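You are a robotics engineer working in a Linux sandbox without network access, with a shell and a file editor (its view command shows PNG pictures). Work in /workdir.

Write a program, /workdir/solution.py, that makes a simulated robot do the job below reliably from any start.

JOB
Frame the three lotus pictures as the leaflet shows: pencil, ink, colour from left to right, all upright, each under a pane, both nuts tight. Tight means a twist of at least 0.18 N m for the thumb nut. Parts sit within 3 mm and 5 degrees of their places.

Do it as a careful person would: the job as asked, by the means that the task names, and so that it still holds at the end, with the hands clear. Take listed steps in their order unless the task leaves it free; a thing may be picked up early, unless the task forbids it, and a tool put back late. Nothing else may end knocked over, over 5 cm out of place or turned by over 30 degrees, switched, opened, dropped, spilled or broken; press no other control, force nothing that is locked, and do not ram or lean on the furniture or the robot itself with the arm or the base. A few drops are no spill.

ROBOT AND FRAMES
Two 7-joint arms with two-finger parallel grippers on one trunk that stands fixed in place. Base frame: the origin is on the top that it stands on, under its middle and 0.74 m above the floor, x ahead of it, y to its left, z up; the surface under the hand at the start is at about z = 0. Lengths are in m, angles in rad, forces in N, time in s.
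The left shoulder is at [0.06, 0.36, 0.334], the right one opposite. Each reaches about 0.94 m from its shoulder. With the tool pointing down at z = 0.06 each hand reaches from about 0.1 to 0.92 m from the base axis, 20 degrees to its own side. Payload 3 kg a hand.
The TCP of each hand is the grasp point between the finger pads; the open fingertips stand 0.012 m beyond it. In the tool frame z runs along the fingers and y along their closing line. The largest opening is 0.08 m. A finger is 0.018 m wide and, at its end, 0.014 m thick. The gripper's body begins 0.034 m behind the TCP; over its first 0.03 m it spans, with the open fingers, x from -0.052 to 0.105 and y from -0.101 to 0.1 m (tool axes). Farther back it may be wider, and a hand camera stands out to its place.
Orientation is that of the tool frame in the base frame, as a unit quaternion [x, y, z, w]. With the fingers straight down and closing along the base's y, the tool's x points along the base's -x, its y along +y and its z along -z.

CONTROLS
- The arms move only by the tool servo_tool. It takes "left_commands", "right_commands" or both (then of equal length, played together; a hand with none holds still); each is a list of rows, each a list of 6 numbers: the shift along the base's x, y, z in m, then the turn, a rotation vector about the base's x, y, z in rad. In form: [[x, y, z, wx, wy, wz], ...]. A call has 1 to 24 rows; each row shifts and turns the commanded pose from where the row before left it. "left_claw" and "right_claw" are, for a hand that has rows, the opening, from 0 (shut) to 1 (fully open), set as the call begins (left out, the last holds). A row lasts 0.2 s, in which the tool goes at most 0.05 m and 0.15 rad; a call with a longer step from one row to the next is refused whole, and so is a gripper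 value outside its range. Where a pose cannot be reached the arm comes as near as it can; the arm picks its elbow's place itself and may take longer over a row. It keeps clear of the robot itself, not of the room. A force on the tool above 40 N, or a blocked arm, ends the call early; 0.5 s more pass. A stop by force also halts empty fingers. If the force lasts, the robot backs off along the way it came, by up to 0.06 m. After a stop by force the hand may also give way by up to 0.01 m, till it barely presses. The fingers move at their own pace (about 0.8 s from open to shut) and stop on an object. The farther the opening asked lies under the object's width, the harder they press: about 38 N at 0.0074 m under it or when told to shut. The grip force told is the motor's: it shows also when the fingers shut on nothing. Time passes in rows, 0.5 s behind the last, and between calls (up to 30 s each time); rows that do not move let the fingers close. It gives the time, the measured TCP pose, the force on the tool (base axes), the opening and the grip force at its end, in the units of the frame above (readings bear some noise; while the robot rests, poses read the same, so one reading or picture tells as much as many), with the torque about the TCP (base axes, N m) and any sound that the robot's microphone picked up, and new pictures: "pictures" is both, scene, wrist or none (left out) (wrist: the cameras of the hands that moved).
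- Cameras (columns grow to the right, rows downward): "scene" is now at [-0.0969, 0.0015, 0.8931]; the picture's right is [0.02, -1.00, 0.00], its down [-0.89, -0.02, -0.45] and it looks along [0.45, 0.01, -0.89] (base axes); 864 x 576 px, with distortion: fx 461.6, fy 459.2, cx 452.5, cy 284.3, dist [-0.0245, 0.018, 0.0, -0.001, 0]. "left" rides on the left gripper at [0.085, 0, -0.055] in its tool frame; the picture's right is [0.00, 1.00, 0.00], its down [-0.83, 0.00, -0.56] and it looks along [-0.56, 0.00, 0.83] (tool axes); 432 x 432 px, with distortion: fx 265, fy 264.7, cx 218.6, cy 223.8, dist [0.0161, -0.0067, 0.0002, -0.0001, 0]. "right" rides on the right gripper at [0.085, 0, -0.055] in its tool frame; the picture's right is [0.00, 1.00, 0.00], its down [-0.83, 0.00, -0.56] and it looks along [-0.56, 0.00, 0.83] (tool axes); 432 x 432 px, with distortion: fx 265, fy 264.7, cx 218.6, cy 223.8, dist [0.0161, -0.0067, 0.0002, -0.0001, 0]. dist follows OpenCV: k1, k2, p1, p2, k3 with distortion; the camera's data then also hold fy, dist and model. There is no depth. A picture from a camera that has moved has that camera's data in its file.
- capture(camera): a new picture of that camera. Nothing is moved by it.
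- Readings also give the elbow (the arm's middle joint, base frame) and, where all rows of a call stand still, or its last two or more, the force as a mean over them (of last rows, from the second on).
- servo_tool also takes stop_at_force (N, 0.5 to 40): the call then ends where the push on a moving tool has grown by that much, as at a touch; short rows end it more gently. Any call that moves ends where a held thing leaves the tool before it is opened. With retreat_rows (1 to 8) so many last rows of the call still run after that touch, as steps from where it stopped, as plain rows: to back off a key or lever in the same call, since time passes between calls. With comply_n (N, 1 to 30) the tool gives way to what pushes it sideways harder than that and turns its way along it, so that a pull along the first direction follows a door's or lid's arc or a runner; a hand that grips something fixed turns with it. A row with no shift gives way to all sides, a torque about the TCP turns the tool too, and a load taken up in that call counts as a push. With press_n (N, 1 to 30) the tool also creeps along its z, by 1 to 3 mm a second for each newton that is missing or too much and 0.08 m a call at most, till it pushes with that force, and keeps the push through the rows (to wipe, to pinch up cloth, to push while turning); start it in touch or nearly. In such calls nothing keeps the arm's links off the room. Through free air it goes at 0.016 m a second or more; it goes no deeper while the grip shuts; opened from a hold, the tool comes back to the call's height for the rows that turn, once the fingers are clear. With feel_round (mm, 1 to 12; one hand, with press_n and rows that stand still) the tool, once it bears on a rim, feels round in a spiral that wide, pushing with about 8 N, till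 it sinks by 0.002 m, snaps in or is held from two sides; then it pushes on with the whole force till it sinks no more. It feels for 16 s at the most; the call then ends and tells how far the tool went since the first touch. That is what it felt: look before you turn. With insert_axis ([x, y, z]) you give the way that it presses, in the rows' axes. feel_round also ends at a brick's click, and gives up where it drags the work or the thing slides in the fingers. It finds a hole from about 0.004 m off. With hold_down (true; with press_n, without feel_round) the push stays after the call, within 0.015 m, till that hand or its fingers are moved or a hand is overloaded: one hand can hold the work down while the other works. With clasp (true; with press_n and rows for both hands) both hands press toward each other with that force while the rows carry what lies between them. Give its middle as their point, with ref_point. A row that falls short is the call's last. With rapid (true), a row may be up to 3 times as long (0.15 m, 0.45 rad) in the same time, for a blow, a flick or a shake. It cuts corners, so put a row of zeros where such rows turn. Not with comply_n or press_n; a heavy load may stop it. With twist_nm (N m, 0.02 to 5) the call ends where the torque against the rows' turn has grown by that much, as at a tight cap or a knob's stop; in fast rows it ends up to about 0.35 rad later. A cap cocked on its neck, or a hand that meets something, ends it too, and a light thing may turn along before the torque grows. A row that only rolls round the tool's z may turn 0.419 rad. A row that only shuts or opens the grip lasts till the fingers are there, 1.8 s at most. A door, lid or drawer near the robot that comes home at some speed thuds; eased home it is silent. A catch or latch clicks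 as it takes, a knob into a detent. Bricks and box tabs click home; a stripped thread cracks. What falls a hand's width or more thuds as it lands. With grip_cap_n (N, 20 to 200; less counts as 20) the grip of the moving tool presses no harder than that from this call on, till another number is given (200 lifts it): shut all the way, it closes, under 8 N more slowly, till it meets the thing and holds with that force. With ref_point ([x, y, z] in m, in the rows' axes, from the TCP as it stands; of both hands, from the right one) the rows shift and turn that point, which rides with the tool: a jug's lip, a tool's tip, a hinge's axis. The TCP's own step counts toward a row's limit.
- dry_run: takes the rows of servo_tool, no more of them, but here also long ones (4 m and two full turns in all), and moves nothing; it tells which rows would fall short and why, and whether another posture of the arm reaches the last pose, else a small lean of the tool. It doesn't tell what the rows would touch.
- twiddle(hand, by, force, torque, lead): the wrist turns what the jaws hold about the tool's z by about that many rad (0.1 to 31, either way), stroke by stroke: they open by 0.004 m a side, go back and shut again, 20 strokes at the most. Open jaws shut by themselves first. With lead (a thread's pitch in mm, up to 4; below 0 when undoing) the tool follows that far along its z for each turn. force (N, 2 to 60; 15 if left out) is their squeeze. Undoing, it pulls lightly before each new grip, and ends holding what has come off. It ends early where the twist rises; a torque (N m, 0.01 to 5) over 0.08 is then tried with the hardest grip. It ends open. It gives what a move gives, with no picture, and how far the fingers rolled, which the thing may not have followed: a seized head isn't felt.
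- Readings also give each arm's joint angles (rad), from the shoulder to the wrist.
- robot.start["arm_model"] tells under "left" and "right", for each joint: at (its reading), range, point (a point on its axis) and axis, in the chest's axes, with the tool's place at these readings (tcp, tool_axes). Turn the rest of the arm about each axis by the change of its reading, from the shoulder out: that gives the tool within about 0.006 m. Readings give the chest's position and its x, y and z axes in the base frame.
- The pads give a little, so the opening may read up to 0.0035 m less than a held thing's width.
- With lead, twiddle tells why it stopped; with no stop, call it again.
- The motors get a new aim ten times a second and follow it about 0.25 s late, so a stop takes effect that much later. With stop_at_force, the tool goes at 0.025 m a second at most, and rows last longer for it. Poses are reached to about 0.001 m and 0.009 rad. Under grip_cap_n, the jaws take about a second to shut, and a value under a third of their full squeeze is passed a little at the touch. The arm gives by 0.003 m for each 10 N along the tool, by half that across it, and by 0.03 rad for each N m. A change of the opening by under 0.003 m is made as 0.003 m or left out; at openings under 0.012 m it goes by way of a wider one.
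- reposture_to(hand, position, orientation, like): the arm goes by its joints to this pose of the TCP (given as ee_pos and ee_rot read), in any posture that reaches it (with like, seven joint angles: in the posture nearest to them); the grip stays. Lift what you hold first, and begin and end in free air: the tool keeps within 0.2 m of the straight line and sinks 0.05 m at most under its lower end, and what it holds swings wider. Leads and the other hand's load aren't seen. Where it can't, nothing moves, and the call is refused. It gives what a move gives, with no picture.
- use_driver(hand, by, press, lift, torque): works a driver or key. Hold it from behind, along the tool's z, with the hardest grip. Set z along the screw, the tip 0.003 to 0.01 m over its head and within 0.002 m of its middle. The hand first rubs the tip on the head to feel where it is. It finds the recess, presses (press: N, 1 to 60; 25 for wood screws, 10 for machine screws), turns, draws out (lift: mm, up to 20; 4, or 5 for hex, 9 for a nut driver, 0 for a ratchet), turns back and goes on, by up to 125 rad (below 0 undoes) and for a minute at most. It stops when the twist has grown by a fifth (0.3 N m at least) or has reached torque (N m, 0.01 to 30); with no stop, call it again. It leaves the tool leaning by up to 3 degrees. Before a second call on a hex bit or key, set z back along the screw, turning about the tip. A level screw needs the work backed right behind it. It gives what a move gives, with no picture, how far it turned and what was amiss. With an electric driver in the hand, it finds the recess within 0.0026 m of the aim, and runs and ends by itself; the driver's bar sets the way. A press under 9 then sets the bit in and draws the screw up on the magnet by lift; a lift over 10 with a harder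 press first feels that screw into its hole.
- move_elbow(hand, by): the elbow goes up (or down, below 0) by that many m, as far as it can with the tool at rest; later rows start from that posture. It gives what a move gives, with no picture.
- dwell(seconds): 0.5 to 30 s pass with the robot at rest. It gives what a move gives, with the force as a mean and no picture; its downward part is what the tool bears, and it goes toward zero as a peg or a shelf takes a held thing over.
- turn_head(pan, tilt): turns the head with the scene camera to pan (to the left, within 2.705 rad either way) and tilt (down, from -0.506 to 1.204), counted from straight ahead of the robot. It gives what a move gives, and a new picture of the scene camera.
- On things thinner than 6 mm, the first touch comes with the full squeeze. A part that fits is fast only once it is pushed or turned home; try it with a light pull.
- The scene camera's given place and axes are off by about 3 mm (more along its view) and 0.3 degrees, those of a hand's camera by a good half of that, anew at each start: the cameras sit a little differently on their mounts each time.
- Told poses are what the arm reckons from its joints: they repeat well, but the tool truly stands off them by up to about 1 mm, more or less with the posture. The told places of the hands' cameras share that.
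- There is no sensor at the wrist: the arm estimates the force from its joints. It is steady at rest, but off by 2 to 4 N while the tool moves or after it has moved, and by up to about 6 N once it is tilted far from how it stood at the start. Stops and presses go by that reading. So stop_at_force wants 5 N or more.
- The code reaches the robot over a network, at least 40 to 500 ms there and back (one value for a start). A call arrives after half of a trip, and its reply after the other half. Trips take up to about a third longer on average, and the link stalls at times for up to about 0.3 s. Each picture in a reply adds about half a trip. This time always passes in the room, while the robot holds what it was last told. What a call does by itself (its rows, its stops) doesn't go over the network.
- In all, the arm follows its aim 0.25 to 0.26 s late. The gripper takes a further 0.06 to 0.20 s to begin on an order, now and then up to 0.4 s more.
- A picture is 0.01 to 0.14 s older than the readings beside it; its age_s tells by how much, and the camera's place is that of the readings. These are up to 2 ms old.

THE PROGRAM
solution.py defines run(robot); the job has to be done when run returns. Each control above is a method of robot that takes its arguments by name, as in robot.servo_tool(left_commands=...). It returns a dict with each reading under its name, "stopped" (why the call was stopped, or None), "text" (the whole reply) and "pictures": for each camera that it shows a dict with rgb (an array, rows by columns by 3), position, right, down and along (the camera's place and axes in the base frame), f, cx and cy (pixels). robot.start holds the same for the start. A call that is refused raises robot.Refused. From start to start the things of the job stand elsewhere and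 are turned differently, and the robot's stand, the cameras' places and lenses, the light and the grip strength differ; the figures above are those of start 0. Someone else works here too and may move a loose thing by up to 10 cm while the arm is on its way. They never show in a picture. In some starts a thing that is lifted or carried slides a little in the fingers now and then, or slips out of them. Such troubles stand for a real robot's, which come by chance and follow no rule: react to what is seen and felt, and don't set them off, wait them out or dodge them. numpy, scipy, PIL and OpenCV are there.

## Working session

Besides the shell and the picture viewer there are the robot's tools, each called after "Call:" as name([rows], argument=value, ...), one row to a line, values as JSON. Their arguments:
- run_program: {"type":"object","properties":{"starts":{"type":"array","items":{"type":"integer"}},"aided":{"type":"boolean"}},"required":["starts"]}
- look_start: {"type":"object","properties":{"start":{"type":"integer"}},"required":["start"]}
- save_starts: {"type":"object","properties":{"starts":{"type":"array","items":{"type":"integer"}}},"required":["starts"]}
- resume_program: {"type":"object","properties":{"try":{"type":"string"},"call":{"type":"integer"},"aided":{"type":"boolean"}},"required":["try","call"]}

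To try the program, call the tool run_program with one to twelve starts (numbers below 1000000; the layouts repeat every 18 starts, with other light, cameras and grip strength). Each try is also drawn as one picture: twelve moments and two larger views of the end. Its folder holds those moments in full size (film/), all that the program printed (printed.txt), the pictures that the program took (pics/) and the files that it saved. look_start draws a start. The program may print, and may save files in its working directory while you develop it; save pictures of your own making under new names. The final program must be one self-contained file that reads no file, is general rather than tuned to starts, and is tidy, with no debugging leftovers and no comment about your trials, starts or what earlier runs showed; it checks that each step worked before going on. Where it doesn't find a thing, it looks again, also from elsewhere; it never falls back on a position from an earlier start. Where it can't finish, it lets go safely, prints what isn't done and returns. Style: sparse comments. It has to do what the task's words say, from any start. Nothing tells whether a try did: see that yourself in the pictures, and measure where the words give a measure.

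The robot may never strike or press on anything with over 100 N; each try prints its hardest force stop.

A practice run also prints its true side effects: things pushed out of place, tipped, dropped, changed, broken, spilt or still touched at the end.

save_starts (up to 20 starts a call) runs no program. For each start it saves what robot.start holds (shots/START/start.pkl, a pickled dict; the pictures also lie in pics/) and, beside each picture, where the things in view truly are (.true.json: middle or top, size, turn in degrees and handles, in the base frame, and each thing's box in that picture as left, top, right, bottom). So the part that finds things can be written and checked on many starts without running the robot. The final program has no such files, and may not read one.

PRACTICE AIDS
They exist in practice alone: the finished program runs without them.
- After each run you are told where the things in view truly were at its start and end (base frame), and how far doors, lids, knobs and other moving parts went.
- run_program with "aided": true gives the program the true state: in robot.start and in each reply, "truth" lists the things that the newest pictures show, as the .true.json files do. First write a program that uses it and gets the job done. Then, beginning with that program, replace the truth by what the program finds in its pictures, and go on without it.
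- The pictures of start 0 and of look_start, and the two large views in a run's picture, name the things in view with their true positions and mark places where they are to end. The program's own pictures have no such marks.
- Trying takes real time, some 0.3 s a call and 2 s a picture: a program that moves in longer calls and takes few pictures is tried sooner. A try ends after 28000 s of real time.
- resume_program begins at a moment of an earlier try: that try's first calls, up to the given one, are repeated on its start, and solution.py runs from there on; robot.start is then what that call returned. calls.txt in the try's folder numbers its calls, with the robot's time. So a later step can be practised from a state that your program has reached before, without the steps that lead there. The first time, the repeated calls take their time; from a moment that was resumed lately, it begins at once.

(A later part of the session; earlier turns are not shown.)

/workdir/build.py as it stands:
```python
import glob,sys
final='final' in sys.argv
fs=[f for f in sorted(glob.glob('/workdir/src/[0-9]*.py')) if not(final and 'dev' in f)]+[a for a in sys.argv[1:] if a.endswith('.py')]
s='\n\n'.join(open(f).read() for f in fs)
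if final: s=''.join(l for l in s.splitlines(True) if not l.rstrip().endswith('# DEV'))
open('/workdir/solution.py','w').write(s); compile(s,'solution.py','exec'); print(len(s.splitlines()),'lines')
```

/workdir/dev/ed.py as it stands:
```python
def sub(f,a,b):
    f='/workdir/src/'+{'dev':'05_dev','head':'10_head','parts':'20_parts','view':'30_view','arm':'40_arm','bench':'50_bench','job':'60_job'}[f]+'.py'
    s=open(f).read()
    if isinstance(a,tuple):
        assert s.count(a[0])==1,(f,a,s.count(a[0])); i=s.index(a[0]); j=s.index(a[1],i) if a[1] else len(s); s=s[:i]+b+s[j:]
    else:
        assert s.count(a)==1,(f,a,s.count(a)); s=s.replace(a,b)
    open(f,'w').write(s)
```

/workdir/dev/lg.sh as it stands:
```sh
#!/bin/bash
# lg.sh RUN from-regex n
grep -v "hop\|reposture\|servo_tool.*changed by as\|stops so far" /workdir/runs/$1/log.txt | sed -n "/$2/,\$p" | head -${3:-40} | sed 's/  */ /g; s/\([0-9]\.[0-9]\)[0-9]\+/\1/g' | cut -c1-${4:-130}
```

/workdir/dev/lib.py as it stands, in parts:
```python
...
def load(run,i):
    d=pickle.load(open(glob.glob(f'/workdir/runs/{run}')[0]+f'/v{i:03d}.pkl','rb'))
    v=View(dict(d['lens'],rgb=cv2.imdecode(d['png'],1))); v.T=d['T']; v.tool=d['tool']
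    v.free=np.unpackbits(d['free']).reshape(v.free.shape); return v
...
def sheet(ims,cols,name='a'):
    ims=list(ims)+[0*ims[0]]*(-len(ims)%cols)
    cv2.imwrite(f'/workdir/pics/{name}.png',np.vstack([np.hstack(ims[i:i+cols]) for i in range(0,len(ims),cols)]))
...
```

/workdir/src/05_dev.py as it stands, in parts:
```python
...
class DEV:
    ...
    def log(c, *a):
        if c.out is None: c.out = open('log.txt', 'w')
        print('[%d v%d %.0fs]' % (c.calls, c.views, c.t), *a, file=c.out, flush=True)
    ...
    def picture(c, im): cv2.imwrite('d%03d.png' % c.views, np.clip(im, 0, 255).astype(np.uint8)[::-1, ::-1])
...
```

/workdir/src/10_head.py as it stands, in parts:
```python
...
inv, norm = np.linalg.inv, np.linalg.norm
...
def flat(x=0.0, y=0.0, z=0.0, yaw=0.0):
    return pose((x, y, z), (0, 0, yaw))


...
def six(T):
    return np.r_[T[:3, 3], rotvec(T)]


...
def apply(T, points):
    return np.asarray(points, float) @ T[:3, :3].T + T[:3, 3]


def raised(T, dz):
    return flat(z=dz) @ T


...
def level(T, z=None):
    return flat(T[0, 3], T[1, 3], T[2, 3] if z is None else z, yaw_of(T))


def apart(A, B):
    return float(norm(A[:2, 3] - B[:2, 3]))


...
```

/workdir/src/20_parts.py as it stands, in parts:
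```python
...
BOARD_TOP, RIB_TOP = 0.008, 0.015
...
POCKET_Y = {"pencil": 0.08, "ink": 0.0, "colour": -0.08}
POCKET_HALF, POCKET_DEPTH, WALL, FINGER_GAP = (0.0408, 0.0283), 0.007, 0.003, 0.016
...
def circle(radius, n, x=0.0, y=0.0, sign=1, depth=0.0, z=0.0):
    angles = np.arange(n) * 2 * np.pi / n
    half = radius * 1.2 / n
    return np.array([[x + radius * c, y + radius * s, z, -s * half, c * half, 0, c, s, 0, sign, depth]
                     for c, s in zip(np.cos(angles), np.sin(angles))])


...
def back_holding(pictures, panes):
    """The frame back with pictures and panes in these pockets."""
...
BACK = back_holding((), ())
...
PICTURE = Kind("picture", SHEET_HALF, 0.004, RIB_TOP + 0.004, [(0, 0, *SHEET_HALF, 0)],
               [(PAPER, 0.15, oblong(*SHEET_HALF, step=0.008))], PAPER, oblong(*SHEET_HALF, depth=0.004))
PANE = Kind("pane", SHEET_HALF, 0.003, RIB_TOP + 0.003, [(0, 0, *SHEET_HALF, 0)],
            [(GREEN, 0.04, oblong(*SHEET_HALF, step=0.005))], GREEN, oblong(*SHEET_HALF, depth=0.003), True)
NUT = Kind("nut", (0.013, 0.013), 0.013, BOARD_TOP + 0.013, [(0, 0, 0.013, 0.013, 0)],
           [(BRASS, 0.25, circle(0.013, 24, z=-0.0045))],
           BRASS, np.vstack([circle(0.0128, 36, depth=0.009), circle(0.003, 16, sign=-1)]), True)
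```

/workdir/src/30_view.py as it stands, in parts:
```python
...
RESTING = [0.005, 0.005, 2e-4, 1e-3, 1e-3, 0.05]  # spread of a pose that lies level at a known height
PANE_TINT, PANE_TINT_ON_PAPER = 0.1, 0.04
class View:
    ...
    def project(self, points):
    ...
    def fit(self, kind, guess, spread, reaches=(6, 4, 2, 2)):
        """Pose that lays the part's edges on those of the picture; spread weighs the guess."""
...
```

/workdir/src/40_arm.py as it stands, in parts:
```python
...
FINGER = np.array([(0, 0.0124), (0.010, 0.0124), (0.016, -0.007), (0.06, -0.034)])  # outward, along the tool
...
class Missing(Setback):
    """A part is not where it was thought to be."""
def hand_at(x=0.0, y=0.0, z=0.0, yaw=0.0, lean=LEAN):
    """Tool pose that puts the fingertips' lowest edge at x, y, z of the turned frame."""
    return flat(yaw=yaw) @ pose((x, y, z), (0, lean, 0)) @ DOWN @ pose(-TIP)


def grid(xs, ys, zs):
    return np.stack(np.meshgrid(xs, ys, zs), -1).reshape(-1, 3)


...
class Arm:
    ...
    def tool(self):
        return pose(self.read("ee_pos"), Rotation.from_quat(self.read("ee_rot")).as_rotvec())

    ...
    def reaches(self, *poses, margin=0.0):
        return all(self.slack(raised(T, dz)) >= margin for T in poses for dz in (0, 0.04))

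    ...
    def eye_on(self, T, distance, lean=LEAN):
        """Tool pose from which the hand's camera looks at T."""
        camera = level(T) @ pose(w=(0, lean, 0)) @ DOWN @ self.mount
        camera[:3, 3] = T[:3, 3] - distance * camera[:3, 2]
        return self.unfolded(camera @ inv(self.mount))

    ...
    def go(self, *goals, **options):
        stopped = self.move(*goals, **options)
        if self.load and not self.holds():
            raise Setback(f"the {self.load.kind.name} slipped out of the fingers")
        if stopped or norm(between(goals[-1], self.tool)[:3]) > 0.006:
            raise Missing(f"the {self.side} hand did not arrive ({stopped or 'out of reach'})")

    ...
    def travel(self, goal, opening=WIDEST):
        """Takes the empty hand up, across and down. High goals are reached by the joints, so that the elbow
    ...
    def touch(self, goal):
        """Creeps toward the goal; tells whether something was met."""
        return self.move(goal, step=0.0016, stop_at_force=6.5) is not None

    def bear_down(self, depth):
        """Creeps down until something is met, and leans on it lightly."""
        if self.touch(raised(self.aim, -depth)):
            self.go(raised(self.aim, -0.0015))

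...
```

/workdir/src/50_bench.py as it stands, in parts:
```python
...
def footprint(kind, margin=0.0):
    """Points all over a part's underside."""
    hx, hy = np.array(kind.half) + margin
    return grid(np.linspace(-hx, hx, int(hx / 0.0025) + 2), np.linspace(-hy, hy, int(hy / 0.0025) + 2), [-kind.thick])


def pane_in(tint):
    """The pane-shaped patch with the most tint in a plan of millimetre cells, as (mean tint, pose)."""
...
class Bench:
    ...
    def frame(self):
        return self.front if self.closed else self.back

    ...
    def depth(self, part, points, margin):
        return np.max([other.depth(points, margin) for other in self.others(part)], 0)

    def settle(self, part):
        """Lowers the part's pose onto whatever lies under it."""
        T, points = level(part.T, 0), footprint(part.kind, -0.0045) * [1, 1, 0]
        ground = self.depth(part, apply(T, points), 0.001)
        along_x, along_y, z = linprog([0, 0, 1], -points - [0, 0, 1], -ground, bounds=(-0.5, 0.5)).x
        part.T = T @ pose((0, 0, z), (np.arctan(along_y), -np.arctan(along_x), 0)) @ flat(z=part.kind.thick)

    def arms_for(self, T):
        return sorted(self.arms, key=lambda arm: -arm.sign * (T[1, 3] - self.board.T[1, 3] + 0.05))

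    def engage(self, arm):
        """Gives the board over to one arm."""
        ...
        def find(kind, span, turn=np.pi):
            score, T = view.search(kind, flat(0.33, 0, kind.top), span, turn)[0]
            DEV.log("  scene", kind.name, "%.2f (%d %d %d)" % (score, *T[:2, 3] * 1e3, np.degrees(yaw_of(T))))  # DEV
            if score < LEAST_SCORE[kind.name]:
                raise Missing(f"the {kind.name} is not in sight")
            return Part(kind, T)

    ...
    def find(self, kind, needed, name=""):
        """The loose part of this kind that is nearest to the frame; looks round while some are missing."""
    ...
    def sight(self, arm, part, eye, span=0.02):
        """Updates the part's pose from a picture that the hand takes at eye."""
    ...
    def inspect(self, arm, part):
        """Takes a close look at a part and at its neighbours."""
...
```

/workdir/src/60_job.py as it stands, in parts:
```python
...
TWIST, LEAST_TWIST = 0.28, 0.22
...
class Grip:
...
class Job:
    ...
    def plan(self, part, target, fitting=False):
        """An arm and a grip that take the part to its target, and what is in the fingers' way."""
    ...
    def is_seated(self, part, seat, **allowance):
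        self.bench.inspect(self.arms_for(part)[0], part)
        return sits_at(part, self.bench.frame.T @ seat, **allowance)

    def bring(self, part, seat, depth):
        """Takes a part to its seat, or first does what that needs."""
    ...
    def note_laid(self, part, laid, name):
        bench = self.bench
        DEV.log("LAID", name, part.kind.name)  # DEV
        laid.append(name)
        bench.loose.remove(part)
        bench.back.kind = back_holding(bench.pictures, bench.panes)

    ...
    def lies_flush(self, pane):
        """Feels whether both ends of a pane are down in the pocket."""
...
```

View /workdir/pics/a.png

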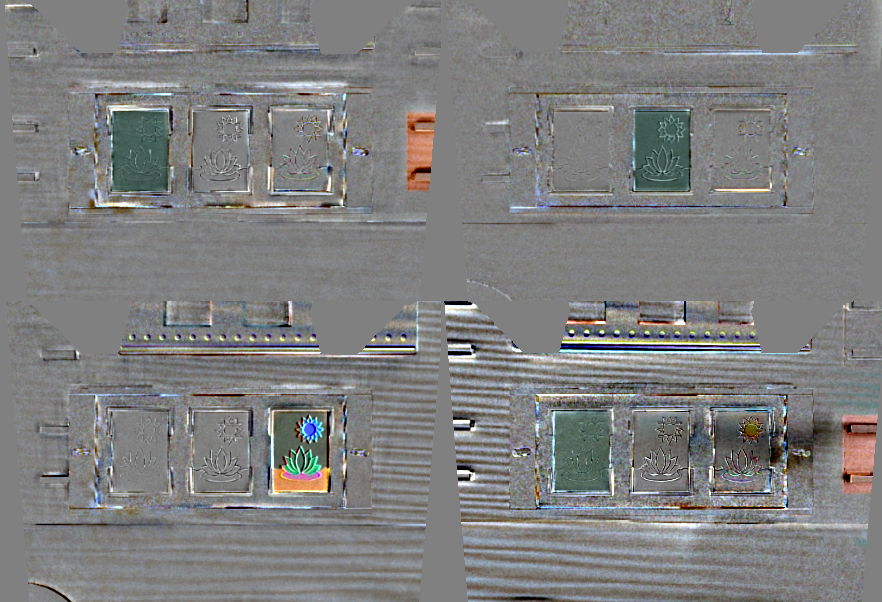

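```bash
cd /workdir/dev && cat > e1.py <<'E'
from ed import sub
sub('view','PANE_TINT, PANE_TINT_ON_PAPER = 0.1, 0.04','PANE_TINT, PANE_OPACITY, PANE_COLOUR = 0.1, 0.22, (0.57, 0.68, 0.68)  # the colour is relative to paper')
sub('bench','self.watcher = self.hue_before = None','self.watcher = self.back_before = None')
sub('bench',('    def hue_of_back','    def inspect'),'''    def plan_of_back(self, arm):
        view, _ = self.sight(arm, self.back, arm.eye_on(self.back.T @ flat(0.04), 0.26))
        colours, seen = view.plan(raised(self.back.T, -PANE.thick), 0.15, 0.22, 0.001)
        return np.where(seen[..., None], colours, np.nan)

    def watch_back(self, arm):
        """Notes how the back looks before a pane comes near it."""
        self.watcher, self.back_before = arm, self.plan_of_back(arm)

    def spot_pane(self, pane):
        """Finds a pane on the back by the tint that it has added there."""
        if not self.watcher:
            return False
        before = self.back_before
        change = self.plan_of_back(self.engage(self.watcher)) - before
        change -= np.nanmedian(change, (0, 1))
        paper = np.nanmedian(before[130:170, 200:240], (0, 1))
        expected = np.log1p(PANE_OPACITY * (np.exp(paper - before) * PANE_COLOUR - 1))
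        share = np.nan_to_num((change * expected).sum(2) / (expected * expected + 1e-4).sum(2))
        tint, place = pane_in(np.clip(1.5 * cv2.medianBlur(np.float32(share), 5), -1, 1))
        DEV.log("  tint %.3f" % tint, six(place) * 1e3)  # DEV
        DEV.picture(share * 100 + 80)  # DEV
        if tint < 0.6:
            return False
        pane.T = self.back.T @ place
        self.settle(pane)
        return True

''')
sub('bench','footprint(part.kind, -0.0045)','footprint(part.kind, -0.007)')
sub('arm','step=0.0016, stop_at_force=6.5','step=0.001, stop_at_force=6.5')
sub('job','''        arm.go(raised(goal, 0.025), opening=grip.opening, grip_cap_n=grip.force, step=0.01, rest=1)
''','''        arm.go(raised(goal, part.kind.thick + 0.008), opening=grip.opening, grip_cap_n=grip.force, step=0.005, rest=1)
''')
sub('job','aside, slack = flat(0.035 if kind is NUT else 0.093), min(0.4 * depth, 0.002)','aside = flat(0.035 if kind is NUT else 0.093)')
sub('job','goal[2, 3] < slack:','goal[2, 3] < 0.0018:')
sub('job',('    def lies_flush','    def close'),'''    def lies_flush(self, pane, place):
        """Feels whether both ends of a pane are level with the pocket's walls."""
        ends = [place @ hand_at(x) for x in (0.03, -0.03)]
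        arm = self.bench.engage(max(self.arms_for(pane), key=lambda arm: arm.reaches(*ends)))
        arm.travel(raised(ends[0], 0.02), opening=0.03)
        for end in ends:
            arm.go(raised(end, 0.008), step=0.02)
            arm.bear_down(0.013)
            proud = arm.tool[2, 3] - end[2, 3]
            DEV.log("  proud %.2f" % (proud * 1e3))  # DEV
            arm.go(raised(end, 0.012))
            if not -0.002 < proud < 0.0012:
                return False
        return True

    def lay_pane(self):
        bench = self.bench
        pane = bench.find(PANE, len(POCKET_Y) - len(bench.panes))
        name = min((name for name in POCKET_Y if name not in bench.panes),
                   key=lambda name: min(apart(pane.T, bench.back.T @ flat(y=POCKET_Y[name])), 0.04))
        seat = flat(y=POCKET_Y[name])
        if self.is_seated(pane, seat) and self.lies_flush(pane, bench.back.T @ seat):
            return self.note_laid(pane, bench.panes, name)
        self.bring(pane, seat, PANE.thick)

''')
E
python e1.py; cat > t4.py <<'E'
from lib import *
ims=[]
for before,now,y in pickle.load(open('/tmp/P.pkl','rb')):
        change = now - before
        change -= np.nanmedian(change, (0, 1))
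        paper = np.nanmedian(before[130:170, 200:240], (0, 1))
        expected = np.log1p(PANE_OPACITY * (np.exp(paper - before) * PANE_COLOUR - 1))
        share = np.nan_to_num((change * expected).sum(2) / (expected * expected + 1e-4).sum(2))
        tint, place = pane_in(np.clip(1.5 * cv2.medianBlur(np.float32(share), 5), -1, 1))
        print(tint,six(place)*1e3); ims.append(np.clip(share*100+80,0,255).astype(np.uint8)[::-1,::-1])
sheet(ims,2)
E
python t4.py
```

```text
0.9971539974212646 [ 1. 80.  0.  0.  0.  0.]
0.9957849383354187 [ 0. -1.  0.  0.  0.  0.]
0.9845213294029236 [  1.   -79.     0.     0.     0.    26.18]
0.9144736528396606 [-3. 80.  0.  0.  0.  0.]
```

View /workdir/pics/a.png

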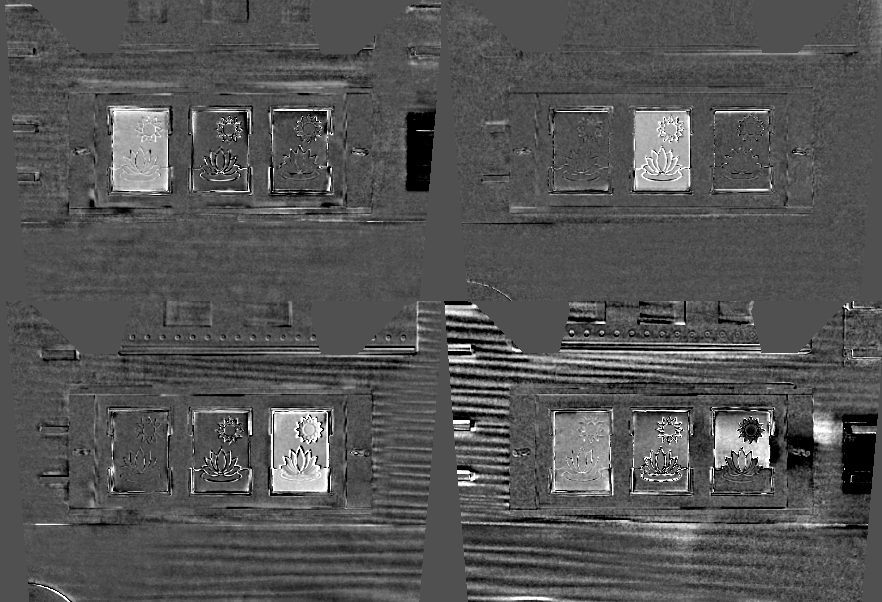

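```bash
cd /workdir/dev && cat > t4.py <<'E'
from lib import *
ims=[]
for before,now,y in pickle.load(open('/tmp/P.pkl','rb')):
        change = now - before
        change -= np.nanmedian(change, (0, 1))
        paper = np.nanmedian(before[130:170, 200:240], (0, 1))
        expected = np.log1p(PANE_OPACITY * (np.exp(paper - before) * PANE_COLOUR - 1))
        change,expected=(c - 0.8 * c.mean(2, keepdims=True) for c in (change,expected))
        share = np.nan_to_num((change * expected).sum(2) / (expected * expected + 3e-5).sum(2))
        m=cv2.medianBlur(np.float32(share), 5)
        tint, place = pane_in(np.clip(1.2 * m, -1, 1))
        print(tint,six(place)*1e3,[np.clip(1.2*m,-1,1)[111:190,220+k-27:220+k+28].mean() for k in (80,0,-80)]); ims.append(np.clip(m*100+80,0,255).astype(np.uint8)[::-1,::-1])
sheet(ims,2)
E
python t4.py
```

```text
0.9897667169570923 [-1. 81.  0.  0.  0.  0.] [np.float32(0.98692834), np.float32(0.007677436), np.float32(-0.03823136)]
0.9940394759178162 [0. 0. 0. 0. 0. 0.] [np.float32(0.0075737773), np.float32(0.9940395), np.float32(0.017961457)]
0.8794900178909302 [ -1. -80.   0.   0.   0.   0.] [np.float32(-0.008820565), np.float32(-0.008940109), np.float32(0.878994)]
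0.8841660618782043 [ 0. 81.  0.  0.  0.  0.] [np.float32(0.88056785), np.float32(0.15747032), np.float32(0.27132195)]
```

View /workdir/pics/a.png

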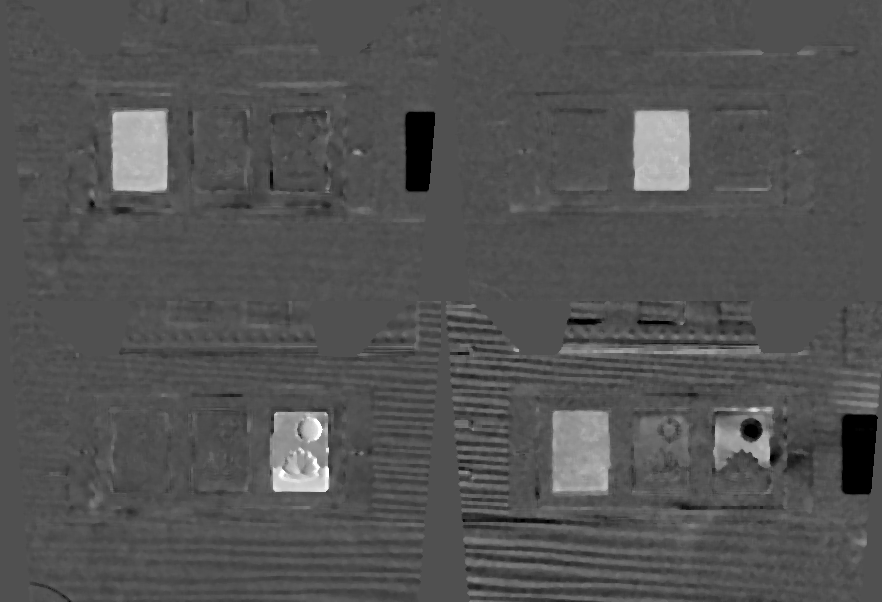

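```bash
cd /workdir/dev && cat > e1.py <<'E'
from ed import sub
sub('bench',('        share = np.nan_to_num','        DEV.log("  tint'),'''        change, expected = (c - 0.8 * c.mean(2, keepdims=True) for c in (change, expected))  # shadows count less
        share = np.nan_to_num((change * expected).sum(2) / (expected * expected + 3e-5).sum(2))
        tint, place = pane_in(np.clip(1.2 * cv2.medianBlur(np.float32(share), 5), -1, 1))
''')
sub('bench','if tint < 0.6:','if tint < 0.55:')
sub('view','''            fit = self.fit(kind, guess, [0.01, 0.01, 0.01, 0.15, 0.15, turn])
''','''            fit = self.best_fit(kind, guess, [0.01, 0.01, 0.01, 0.15, 0.15, turn], (2, 2, 2), (6, 4, 2, 2))
''')
sub('view','[*RESTING[:5], turn], (4, 2, 2))','[*RESTING[:5], turn], (3, 2, 2))')
sub('view','def fit(self, kind, guess, spread, reaches=(6, 4, 2, 2)):','def fit(self, kind, guess, spread, reaches):')
sub('view','''    def guesses(''','''    def best_fit(self, kind, guess, spread, *plans):
        return max((self.fit(kind, guess, spread, reaches) for reaches in plans), key=lambda fit: fit.support)

    def guesses(''')
sub('job',('        fits = [view.fit(kind, view.tool @ arm.hold','        if fit.support < 0.6'),'''        fit = view.best_fit(kind, view.tool @ arm.hold, spread, (4, 2, 2), (20, 12, 7, 4, 2, 2))
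        DEV.log("  hold", six(inv(view.tool @ arm.hold) @ fit.T) * 1e3, "%.2f" % fit.support, len(fit.marks[0]))  # DEV
''')
sub('job',('def sits_at','class Job'),'')
sub('job',('    def is_seated','    def bring'),'''    def is_seated(self, part, seat, beside=0.004, below=0.012, above=0.012):
        """Looks whether the part lies in its seat on the frame, within these bounds."""
        self.bench.inspect(self.arms_for(part)[0], part)
        corners = grid([-1, 1], [-1, 1], [0]) * [*part.kind.half, 0] * (part.kind is not NUT)
        off = apply(part.T, corners) - apply(self.bench.frame.T @ seat, corners)
        DEV.log("  off", part.kind.name, abs(off[:, :2]).max() * 1e3, off[:, 2] * 1e3) if abs(off).max() < 0.02 else 0  # DEV
        return abs(off[:, :2]).max() < beside and -below < off[:, 2].mean() and off[:, 2].max() < above

''')
sub('job',('    def note_laid','    def close'),'''    def lies_flush(self, sheet, seat):
        """Feels whether both ends of a picture or pane are down in the pocket."""
        ends = [level(self.bench.back.T, BACK.top) @ seat @ hand_at(x) for x in (0.03, -0.02)]
        arm = self.bench.engage(max(self.arms_for(sheet), key=lambda arm: arm.reaches(*ends)))
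        arm.travel(raised(ends[0], 0.02), opening=0.028)
        for end in ends:
            arm.go(raised(end, 0.011), step=0.02)
            arm.bear_down(0.016)
            proud = arm.tool[2, 3] - end[2, 3]
            DEV.log("  proud %.2f" % (proud * 1e3))  # DEV
            arm.go(raised(end, 0.014))
            if not -0.002 < proud < 0.0012:
                return False
        return True

    def note_laid(self, sheet, laid, name):
        bench = self.bench
        DEV.log("LAID", name, sheet.kind.name)  # DEV
        laid.append(name)
        bench.loose.remove(sheet)
        bench.back.kind = back_holding(bench.pictures, bench.panes)

    def lay_picture(self, name):
        picture, seat = self.bench.find(PICTURE, 1, name), flat(0, POCKET_Y[name], -PANE.thick)
        seated = self.is_seated(picture, seat)
        if picture.name != name:
            raise Missing(f"that is not the {name} picture")
        if seated and self.lies_flush(picture, seat):
            return self.note_laid(picture, self.bench.pictures, name)
        self.bring(picture, seat, POCKET_DEPTH)

    def lay_pane(self):
        bench = self.bench
        pane = bench.find(PANE, len(POCKET_Y) - len(bench.panes))
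        name = min((name for name in POCKET_Y if name not in bench.panes),
                   key=lambda name: min(apart(pane.T, bench.back.T @ flat(y=POCKET_Y[name])), 0.04))
        seat = flat(y=POCKET_Y[name])
        if self.is_seated(pane, seat) and self.lies_flush(pane, seat):
            return self.note_laid(pane, bench.panes, name)
        self.bring(pane, seat, PANE.thick)

''')
sub('job','self.is_seated(front, seat)','self.is_seated(front, seat, beside=0.015, below=0.002, above=0.002)')
sub('job','self.is_seated(nut, seats[y], below=0.01)','self.is_seated(nut, seats[y], above=0.003)')
sub('job','self.is_seated(nut, flat(0, y, NUT.thick), below=0.01)','self.is_seated(nut, flat(0, y, NUT.thick), above=0.003)')
E
python e1.py; cd ..; python build.py
```

```text
1213 lines
```

Call:
run_program(starts=[2])

```text
start 2: the program ran to its end; ended at 2323 s after 1337 calls; force stops 0; side effects: none; picture: runs/017_start2/film.png
truly, at the start (base frame, m): frame back middle [0.258, 0.035, 0.029], turned -91.0 degrees; pencil picture middle [0.392, 0.247, 0.017], turned -91.0 degrees; acrylic pane middle [0.384, -0.183, 0.017], turned -91.0 degrees; ink picture middle [0.264, 0.355, 0.017], turned -91.0 degrees; acrylic pane middle [0.252, -0.285, 0.017], turned -91.0 degrees; colour picture middle [0.262, 0.25, 0.017], turned -91.0 degrees; acrylic pane middle [0.254, -0.18, 0.017], turned -91.0 degrees; frame front middle [0.423, 0.031, 0.02], turned -91.0 degrees; thumb nut middle [0.348, 0.38, 0.015], turned 79.0 degrees; thumb nut middle [0.37, -0.327, 0.015], turned 20.0 degrees; framing leaflet middle [0.623, -0.037, 0.133], turned -90.0 degrees; framing board middle [0.343, 0.033, 0.008], turned -91.0 degrees
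truly, at the end (base frame, m): frame back middle [0.255, 0.046, 0.029], turned -91.0 degrees; pencil picture middle [0.257, 0.126, 0.022], turned -91.0 degrees; acrylic pane middle [0.255, 0.046, 0.026], turned -91.0 degrees; ink picture middle [0.256, 0.046, 0.022], turned -92.0 degrees; acrylic pane middle [0.253, -0.035, 0.026], turned -91.0 degrees; colour picture middle [0.253, -0.034, 0.022], turned -91.0 degrees; acrylic pane middle [0.257, 0.126, 0.026], turned -91.0 degrees; frame front middle [0.255, 0.046, 0.032], turned -91.0 degrees; thumb nut middle [0.252, -0.086, 0.044], turned 54.0 degrees; thumb nut middle [0.427, 0.033, 0.015], turned 22.0 degrees
Setback: something is in the way of the picture
Setback: the nut is not tight yet
Not done: thumb nut
```

```bash
cd /workdir && grep -n "SPOIL\|seated\|proud\|tint\|LAID\|SETB\|limit\|ELBOW\|BRING\|ASIDE\|TIGHT\|DROPPED\|fell\|tight\| off \|twiddle" runs/017_start2/log.txt | sed 's/  */ /g; s/\([0-9]\.[0-9]\)[0-9]\+/\1/g' | cut -c1-170 | head -75; dev/lg.sh 017_start2 "BRING picture pencil" 9
```

```text
36:[48 v14 77s] BRING picture pencil left
47:[67 v16 106s] seated picture [ 0.4 0.1 -0.1 -0.6 2.5 -0.3]
50:[73 v17 113s] off picture 0.4 [0.0 0.0 0.0 0.0]
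52:[77 v17 120s] proud 1.3
53:[78 v17 121s] tight picture (np.float64(0.0), 'back')
54:[78 v17 121s] BRING picture pencil left
55:[78 v17 121s] ASIDE picture
58:[82 v18 126s] tight picture (np.float64(0.0), 'back')
62:[86 v19 138s] SETBACK something is in the way of the picture
77:[98 v21 157s] off picture 0.4 [0.0 0.0 0.0 0.0]
79:[102 v21 165s] proud -0.1
81:[106 v21 172s] proud -0.1
82:[107 v21 173s] LAID pencil picture
85:[111 v22 177s] BRING picture ink left
97:[133 v24 212s] seated picture [ 0.0 -0.6 0.3 -0.8 -1.6 2.2]
100:[139 v25 218s] off picture 0.7 [-0.1 -0.1 -0.1 -0.1]
102:[143 v25 226s] proud -0.1
104:[147 v25 232s] proud -0.2
105:[148 v25 233s] LAID ink picture
108:[152 v26 237s] BRING picture colour left
117:[167 v28 264s] seated picture [-0.1 -0.3 -0.1 -1.0 -4.9 1.1]
120:[173 v29 270s] off picture 0.1 [-0.0 -0.0 -0.0 -0.0]
122:[177 v29 278s] proud -0.2
124:[181 v29 284s] proud 0.8
125:[182 v29 285s] LAID colour picture
129:[189 v30 294s] BRING pane right
141:[211 v33 328s] seated pane [ 0.2 0.0 0.3 9.5 0.3 -2.3]
144:[217 v34 335s] tint 0.9 [ 0. 81. 0. 0. 0. 0.]
145:[217 v34 335s] off pane 0.9 [0. 0. 0. 0.]
148:[224 v34 350s] proud -0.2
150:[228 v34 357s] proud -0.5
151:[229 v34 358s] LAID pencil pane
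155:[236 v35 367s] BRING pane right
167:[257 v38 399s] seated pane [ 0.2 0.3 -0.0 -0.8 -1.8 0.8]
170:[263 v39 405s] tint 0.9 [0. 0. 0. 0. 0. 0.]
171:[263 v39 405s] off pane 0.0 [-0. -0. -0. -0.]
174:[270 v39 422s] proud -0.3
176:[274 v39 428s] proud -0.4
177:[275 v39 429s] LAID ink pane
181:[282 v40 438s] BRING pane right
193:[304 v43 471s] seated pane [ 0.3 0.1 0.6 -6.6 2.4 -0.6]
196:[310 v44 478s] tint 0.9 [ -1. -81. 0. 0. 0. 0.]
197:[310 v44 478s] off pane 1.0 [-0. -0. -0. -0.]
199:[314 v44 487s] proud -0.3
201:[318 v44 494s] proud -0.3
202:[319 v44 495s] LAID colour pane
206:[326 v45 505s] BRING front left
219:[350 v47 543s] seated front [ 0.7 -0.2 0.4 3.4 -0.7 -3.0]
222:[356 v48 550s] off front 0.4 [0.6 0.6 0.7 0.7]
223:[356 v48 550s] tight nut
224:[356 v48 550s] tight nut
227:[360 v49 554s] tight nut
228:[360 v49 554s] BRING nut None
229:[360 v49 554s] ASIDE nut
238:[379 v52 586s] tight nut (np.float64(0.0), 'board')
239:[379 v52 586s] BRING nut left
240:[379 v52 586s] ASIDE nut
249:[397 v55 616s] tight nut (np.float64(0.0), 'board')
250:[397 v55 616s] BRING nut left
251:[397 v55 616s] ASIDE nut
260:[415 v58 646s] tight nut (np.float64(0.0), 'board')
261:[415 v58 646s] BRING nut left
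262:[415 v58 646s] ASIDE nut
271:[433 v61 676s] tight nut (np.float64(0.0), 'board')
272:[433 v61 676s] BRING nut left
273:[433 v61 676s] ASIDE nut
282:[452 v64 705s] tight nut (np.float64(0.0), 'board')
283:[452 v64 705s] BRING nut left
284:[452 v64 705s] ASIDE nut
293:[470 v67 735s] tight nut (np.float64(0.0), 'board')
294:[470 v67 735s] BRING nut left
295:[470 v67 735s] ASIDE nut
304:[488 v70 764s] tight nut (np.float64(0.0), 'board')
305:[488 v70 764s] BRING nut left
306:[488 v70 764s] ASIDE nut
[48 v14 77s] BRING picture pencil left
[50 v15 79s] sight left picture [391.9 247.1 19.0 0.0 -0.0 -20.4] moved [ 0.4 -0.1 0.0 0.0 -0.0 -0.3] 1.0
[52 v15 84s] at grip [ 0.8 -0.1 0.4 -2.1 -2.6 -3.8] [ -2.7 11. 500. 0. ] [0.0, 0.3, 0.1, 2.5, 0.0, 0.7, 0.1]
[53 v15 86s] shut 0.0 21.7
[56 v16 90s] hold [ 0.0 -0.1 -0.2 -0.7 0.6 -0.3] 1.0 28
[56 v16 90s] frame again [-0.1 0.0 0.0 -0.9 -2.8 0.1] 1.0 41
[67 v16 106s] seated picture [ 0.4 0.1 -0.1 -0.6 2.5 -0.3]
[73 v17 113s] sight left picture [259.8 117.0 24.0 0. -0.0 -20.4] moved [ 0.3 1.8 0.2 0.6 -2.5 0.3] 1.0
[73 v17 113s] off picture 0.4 [0.0 0.0 0.0 0.0]
```

```bash
cd /workdir && sed -n '51,62p;123,124p;223,240p' runs/017_start2/log.txt | sed 's/  */ /g' | cut -c1-220;  grep -n "twiddle" -B12 -A6 runs/017_start2/log.txt | grep -v "hop\|repost" | sed 's/  */ /g' | cut -c1-260 | head -60
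```

```text
[76 v17 120s] servo_tool left [287.4 116.1 40.8] F [0.5, -0.4, -0.6] [0.07 0.01 0.04] w 0.0281 stopped in row 13 (left hand): the force on the tool changed by as much as was asked; the commanded pose now lies on the row'
[77 v17 120s] proud 1.30
[78 v17 121s] tight picture (np.float64(0.0038), 'back')
[78 v17 121s] BRING picture pencil left
[78 v17 121s] ASIDE picture
[80 v17 124s] reposture_to left [289.9 116.5 124.9] F [-0.1, 0.7, 0.4] [0.22 0. 0.47 2.66 0.39 0.91 0.38] w 0.0283 
[82 v18 126s] sight left picture [258.73 117.58 24.02 0. -0.01 -16.75] moved [-1.15 0.56 -0.01 0. -0. 3.69] 1.00
[82 v18 126s] tight picture (np.float64(0.0014), 'back')
[84 v19 133s] sight left picture [258.97 117.46 24.02 0. -0.02 -16.39] moved [ 0.24 -0.11 0. 0. -0.01 0.36] 1.00
[86 v19 138s] servo_tool left [267.8 117.2 42.1] F [-0.3, 0.4, 1.2] [-0.11 -0.09 0.09] w 0.0604 stopped in row 8 (left hand): the force on the tool changed by as much as was asked; the commanded pose now lies on the row'
[86 v19 138s] at grip [ 0.61 -0.13 6.28 -0.09 -0.81 -0.1 ] [ 8.22 11.8 500. 0. ] [0.264, 0.267, 0.454, 2.691, 0.346, 0.627, 0.384]
[86 v19 138s] SETBACK something is in the way of the picture
[180 v29 283s] servo_tool left [233. -41.3 40.3] F [0.1, 2.3, -2.0] [-0.09 -0.17 0.07] w 0.0279 stopped in row 13 (left hand): the force on the tool changed by as much as was asked; the commanded pose now lies on the row
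[181 v29 284s] proud 0.80
[356 v48 550s] tight nut
[356 v48 550s] tight nut
[358 v48 553s] reposture_to left [378. 377.8 121.9] F [1.3, -0.6, -0.2] [ 0. 0.02 -0.05 2.64 -0.02 0.97 -0.03] w 0.08 
[360 v49 554s] sight left nut [347.63 380.24 18.72 22.59 -18.12 -18.57] moved [ -0.76 2.22 -2.28 22.42 -18.33 -0. ] 1.00
[360 v49 554s] tight nut
[360 v49 554s] BRING nut None
[360 v49 554s] ASIDE nut
[362 v49 556s] reposture_to left [377.2 379.3 119. ] F [1.1, 0.0, -0.3] [ 0. 0.03 -0.05 2.64 -0.03 0.98 -0.03] w 0.08 
[364 v50 558s] sight left nut [347.37 380.04 20.97 0. -0.03 -18.69] moved [ -0.27 -0.2 2.24 -22.42 18.3 -0.12] 0.93
[366 v51 560s] sight left nut [347.44 379.92 20.94 -0. -0.01 -18.8 ] moved [ 0.07 -0.12 -0.03 -0.01 0.03 -0.1 ] 0.97
[369 v51 567s] at grip [ 0.57 -0.82 -0.59 -5.25 1.1 -2.65] [ 0.1 3.65 300. 0. ] [-0.017, 0.227, -0.04, 2.831, -0.026, 0.384, -0.054]
[370 v51 568s] shut 0.0249 20.6
[373 v51 580s] servo_tool left [425.2 32.1 23.6] F [2.0, 0.0, 1.1] [ 0.15 -0.05 -0.01] w 0.0248 stopped in row 22 (left hand): the force on the tool changed by as much as was asked; the commanded pose now lies on the row
[377 v51 584s] reposture_to left [455.9 32.1 121.3] F [0.7, 0.2, -0.5] [0.35 0.45 0.26 2.02 0.19 1.11 0.49] w 0.0298 
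[379 v52 586s] sight left nut [425.93 32. 18.2 -12.49 -20.45 -18.8 ] moved [ 0.09 -0.82 -2.54 -12.68 -20.33 -0. ] 0.96
[379 v52 586s] tight nut (np.float64(0.0008), 'board')
[379 v52 586s] BRING nut left
[379 v52 586s] ASIDE nut
386-[622 v93 986s] frame again [ 0.16 0.04 -0.12 -1.06 -1.05 -1.11] 0.68 52
389-[628 v93 996s] servo_tool left [252.2 -91.8 57.8] F [2.2, -1.0, 0.7] [0.1 0.16 0.14] w 0.0236 stopped in row 11 (left hand): the force on the tool changed by as much as was asked; the commanded pose now lies on the row's line, as far along as t
390-[629 v93 997s] seated nut [-0.47 -0.09 0.22 2.01 0. -1.32]
392-[635 v94 1005s] sight left nut [251.87 -91.46 55.39 -2.89 -34.26 -22.68] moved [ -0.42 0.34 -0.83 -5.29 -34.22 -0.07] 1.00
393-[635 v94 1005s] best front [254.69 40.31 37.98 2.6 2.74 -22.21] 0.78
394-[635 v94 1005s] off nut 0.13963044603365615 [-0.97 -0.97 -0.97 -0.97]
395-[637 v95 1014s] best nut [252.86 -91.77 55.43 2.84 -15.87 -22.72] 0.75
396-[637 v95 1014s] sight left nut [252.86 -91.77 55.43 2.84 -15.87 -22.72] moved [ 0.99 -0.31 0.03 2.66 -15.9 -0. ] 0.75
397-[639 v95 1023s] at grip [ 0.27 0.17 0.27 1.15 -0.15 0.73] [-0. 1.6 -0. 0. ] [1.044, 0.382, 0.105, 2.412, -0.161, 0.349, 1.269]
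398:[640 v95 1086s] twiddle left [253.2 -88. 53.5] F [1.3, -1.0, 0.2] [0.12 0.09 0.16] w 0.0376 
399-[640 v95 1086s] ['fingers rolled: 20.944', 'strokes: 7']
400:[641 v95 1144s] twiddle left [252. -85.8 52.1] F [1.0, -0.5, 1.0] [0.16 0. 0.18] w 0.0376 
401-[641 v95 1144s] ['fingers rolled: 13.998', 'strokes: 6']
402:[642 v95 1160s] twiddle left [252.1 -85.4 52. ] F [2.2, -0.1, 0.6] [0. 0.16 0.06] w 0.0374 
403-[642 v95 1160s] ['fingers rolled: 3.002', 'strokes: 3']
404-[643 v95 1161s] SETBACK the nut is not tight yet
406-[651 v96 1173s] sight left nut [251.7 -85.88 50.76 31.76 -47.74 -22.54] moved [ -1.16 5.89 -4.66 28.55 -32.21 0.36] 1.00
407-[651 v96 1173s] best front [254.89 46.02 37.91 0.88 1.61 -23.16] 0.79
408-[651 v96 1173s] off nut 0.17923686099355352 [-5.57 -5.57 -5.57 -5.57]
409-[653 v97 1181s] best nut [252.47 -85.81 48.92 4.43 -64.78 -20.74] 0.73
410-[653 v97 1181s] sight left nut [252.47 -85.81 48.92 4.43 -64.78 -20.74] moved [ 0.77 0.08 -1.84 3.72 -64.82 1.03] 0.73
411-[655 v97 1191s] at grip [ 0.83 -0.59 -0.32 -0.52 -1.27 2.71] [-0. 1.6 -0. 0. ] [1.087, 0.393, 0.056, 2.428, -0.276, 0.309, 1.381]
412:[656 v97 1203s] twiddle left [253.2 -86.5 50.4] F [1.6, -0.9, -0.2] [0.06 0.03 0.07] w 0.0376 the twist at the wrist rose to the torque asked for
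413-[656 v97 1203s] ['fingers rolled: 0.192', 'strokes: 2', 'stopped: the twist at the wrist rose to the torque asked for']
415-[661 v98 1209s] sight left nut [251.57 -86.08 49.67 1.48 -58.53 -20.82] moved [-0.9 -0.28 0.74 -2.88 6.28 -0.16] 1.00
416-[661 v98 1209s] best front [254.57 45.68 37.99 -0.29 2.35 -23.37] 0.78
417-[661 v98 1209s] off nut 0.15941436260441533 [-0.74 -0.74 -0.74 -0.74]
418-[661 v98 1209s] TIGHT -0.132
```

```bash
cd /workdir/dev && cat > t5.py <<'E'
from lib import *
v=load('017_start2',19)
im=cv2.resize(v.rgb.astype(np.uint8),None,fx=2.5,fy=2.5,interpolation=cv2.INTER_CUBIC)
for s in (1,-1):
  for x in (0.0088,-0.0088):
    P=v.project(apply(v.tool,[(x,s*(0.04+y),z) for y,z in FINGER]))
    cv2.polylines(im,[((P+.5)*2.5).astype(np.int32)],False,(255,0,0) if x>0 else (0,255,0),1)
cv2.imwrite('../pics/a.png',im[::-1,::-1,::-1][:640])
E
python t5.py
```

```text
(no output)
```

View /workdir/pics/a.png

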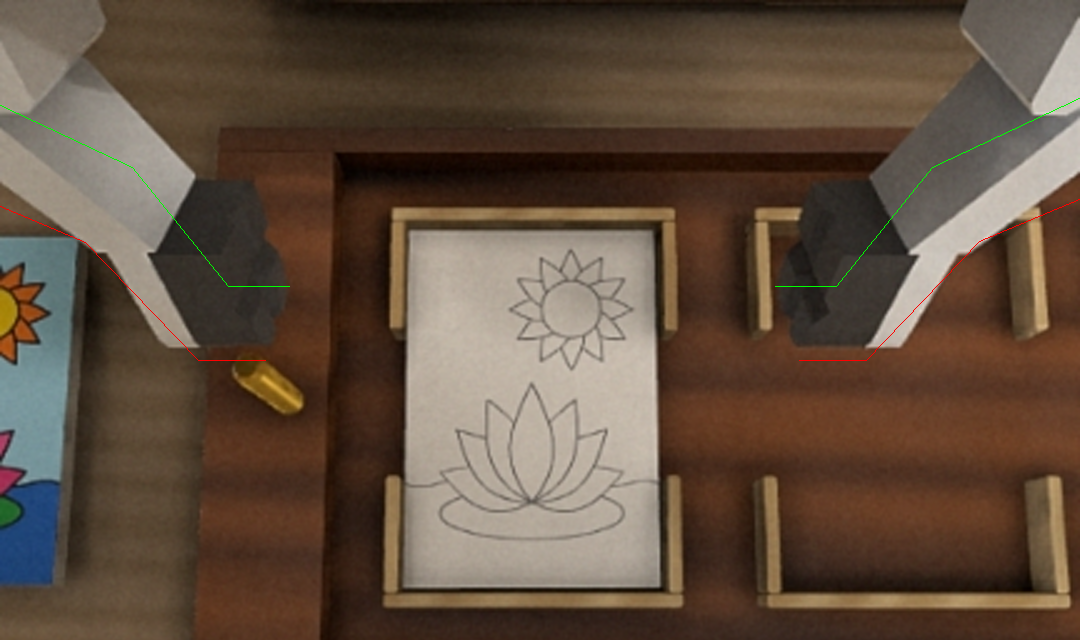

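```bash
cd /workdir/dev && cat > t5.py <<'E'
from lib import *
v=load('017_start2',19)
for X in (0.0088,0.0105):
  for p in [(198,345),(165,347),(105,255),(88,250),(0,170),(150,255),(0,120),(868,345),(895,345),(962,255),(1079,170)]:
    px=np.array([1079-p[0],1079-p[1]])/2.5-.3
    r=least_squares(lambda q:v.project(apply(v.tool,(X,q[0],q[1])))-px,[0,0],x_scale=.001)
    print(p,(abs(r.x[0])-.04).round(4),r.x[1].round(4),end=' | ')
  print()
E
python t5.py
```

```text
(198, 345) 0.0088 0.0095 | (165, 347) 0.0138 0.0099 | (105, 255) 0.0145 -0.0051 | (88, 250) 0.0163 -0.0058 | (0, 170) 0.0207 -0.016 | (150, 255) 0.0088 -0.0052 | (0, 120) 0.0171 -0.0213 | (868, 345) 0.0091 0.0096 | (895, 345) 0.0131 0.0096 | (962, 255) 0.0149 -0.0051 | (1079, 170) 0.0224 -0.0159 | 
(198, 345) 0.0077 0.0081 | (165, 347) 0.0126 0.0085 | (105, 255) 0.0133 -0.0063 | (88, 250) 0.015 -0.007 | (0, 170) 0.0193 -0.0169 | (150, 255) 0.0077 -0.0063 | (0, 120) 0.0158 -0.0221 | (868, 345) 0.008 0.0081 | (895, 345) 0.0119 0.0081 | (962, 255) 0.0137 -0.0062 | (1079, 170) 0.021 -0.0168 | 
```

```bash
cd /workdir/dev && cat > e1.py <<'E'
from ed import sub
sub('arm','(0.010, 0.0124), (0.016, -0.007), (0.06, -0.034)])','(0.0138, 0.0124), (0.015, -0.007), (0.028, -0.034)])')
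sub('arm','''        if self.touch(raised(self.aim, -depth)):
            self.go(raised(self.aim, -0.0015))
''','''        met = self.touch(raised(self.aim, -depth))
        for push in (0.0018, 0.001, 0.001, 0.001):
            if met and self.tool[2, 3] - self.aim[2, 3] < 0.0016:
                self.go(raised(self.aim, -push))
''')
sub('view','''        for top in np.array([0, BOARD_TOP, RIB_TOP, BACK.top - POCKET_DEPTH, BACK.top]) + kind.thick:
            if abs(best.T[2, 3] - top) < 0.002 and''','''        for top in np.array([BOARD_TOP, 0, RIB_TOP, BACK.top - POCKET_DEPTH, BACK.top]) + kind.thick:
            if abs(best.T[2, 3] - top) < (0.004 if kind is NUT else 0.002) and''')
sub('parts','circle(0.0128, 36','circle(0.0127, 36')
sub('job','((31, TWIST), (14, TWIST), (3, LEAST_TWIST))','((18, TWIST), (18, TWIST), (10, TWIST), (3, LEAST_TWIST))')
sub('job','''        return [Grip(hand_at(x, 0, z - kind.thick, yaw, lean), 0.055, opening, 20)''','''        return [Grip(hand_at(x, y, z - kind.thick, yaw, lean), 0.055, opening, 20)''')
sub('job','for opening in (0.064, 0.061)]','for y, opening in ((0, 0.064), (0, 0.061), (0.002, 0.0615), (-0.002, 0.0615))]')
sub('job','other.depth(points, 0.0015)','other.depth(points, 0.001)')
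E
python e1.py; cd ..; python build.py
```

```text
1215 lines
```

Call:
run_program(starts=[2])

```text
start 2: the program ran to its end; ended at 987 s after 443 calls; force stops 0; side effects: none; picture: runs/018_start2/film.png
truly, at the start (base frame, m): frame back middle [0.258, 0.035, 0.029], turned -91.0 degrees; pencil picture middle [0.392, 0.247, 0.017], turned -91.0 degrees; acrylic pane middle [0.384, -0.183, 0.017], turned -91.0 degrees; ink picture middle [0.264, 0.355, 0.017], turned -91.0 degrees; acrylic pane middle [0.252, -0.285, 0.017], turned -91.0 degrees; colour picture middle [0.262, 0.25, 0.017], turned -91.0 degrees; acrylic pane middle [0.254, -0.18, 0.017], turned -91.0 degrees; frame front middle [0.423, 0.031, 0.02], turned -91.0 degrees; thumb nut middle [0.348, 0.38, 0.015], turned 79.0 degrees; thumb nut middle [0.37, -0.327, 0.015], turned 20.0 degrees; framing leaflet middle [0.623, -0.037, 0.133], turned -90.0 degrees; framing board middle [0.343, 0.033, 0.008], turned -91.0 degrees
truly, at the end (base frame, m): frame back middle [0.259, 0.04, 0.029], turned -92.0 degrees; pencil picture middle [0.263, 0.119, 0.022], turned -92.0 degrees; acrylic pane middle [0.26, 0.04, 0.026], turned -92.0 degrees; ink picture middle [0.26, 0.039, 0.022], turned -92.0 degrees; acrylic pane middle [0.257, -0.041, 0.026], turned -92.0 degrees; colour picture middle [0.257, -0.04, 0.022], turned -92.0 degrees; acrylic pane middle [0.263, 0.119, 0.026], turned -92.0 degrees; frame front middle [0.259, 0.04, 0.032], turned -92.0 degrees; thumb nut middle [0.255, -0.092, 0.044], turned 48.0 degrees; thumb nut middle [0.264, 0.171, 0.044], turned 5.0 degrees
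The pictures are framed.
```

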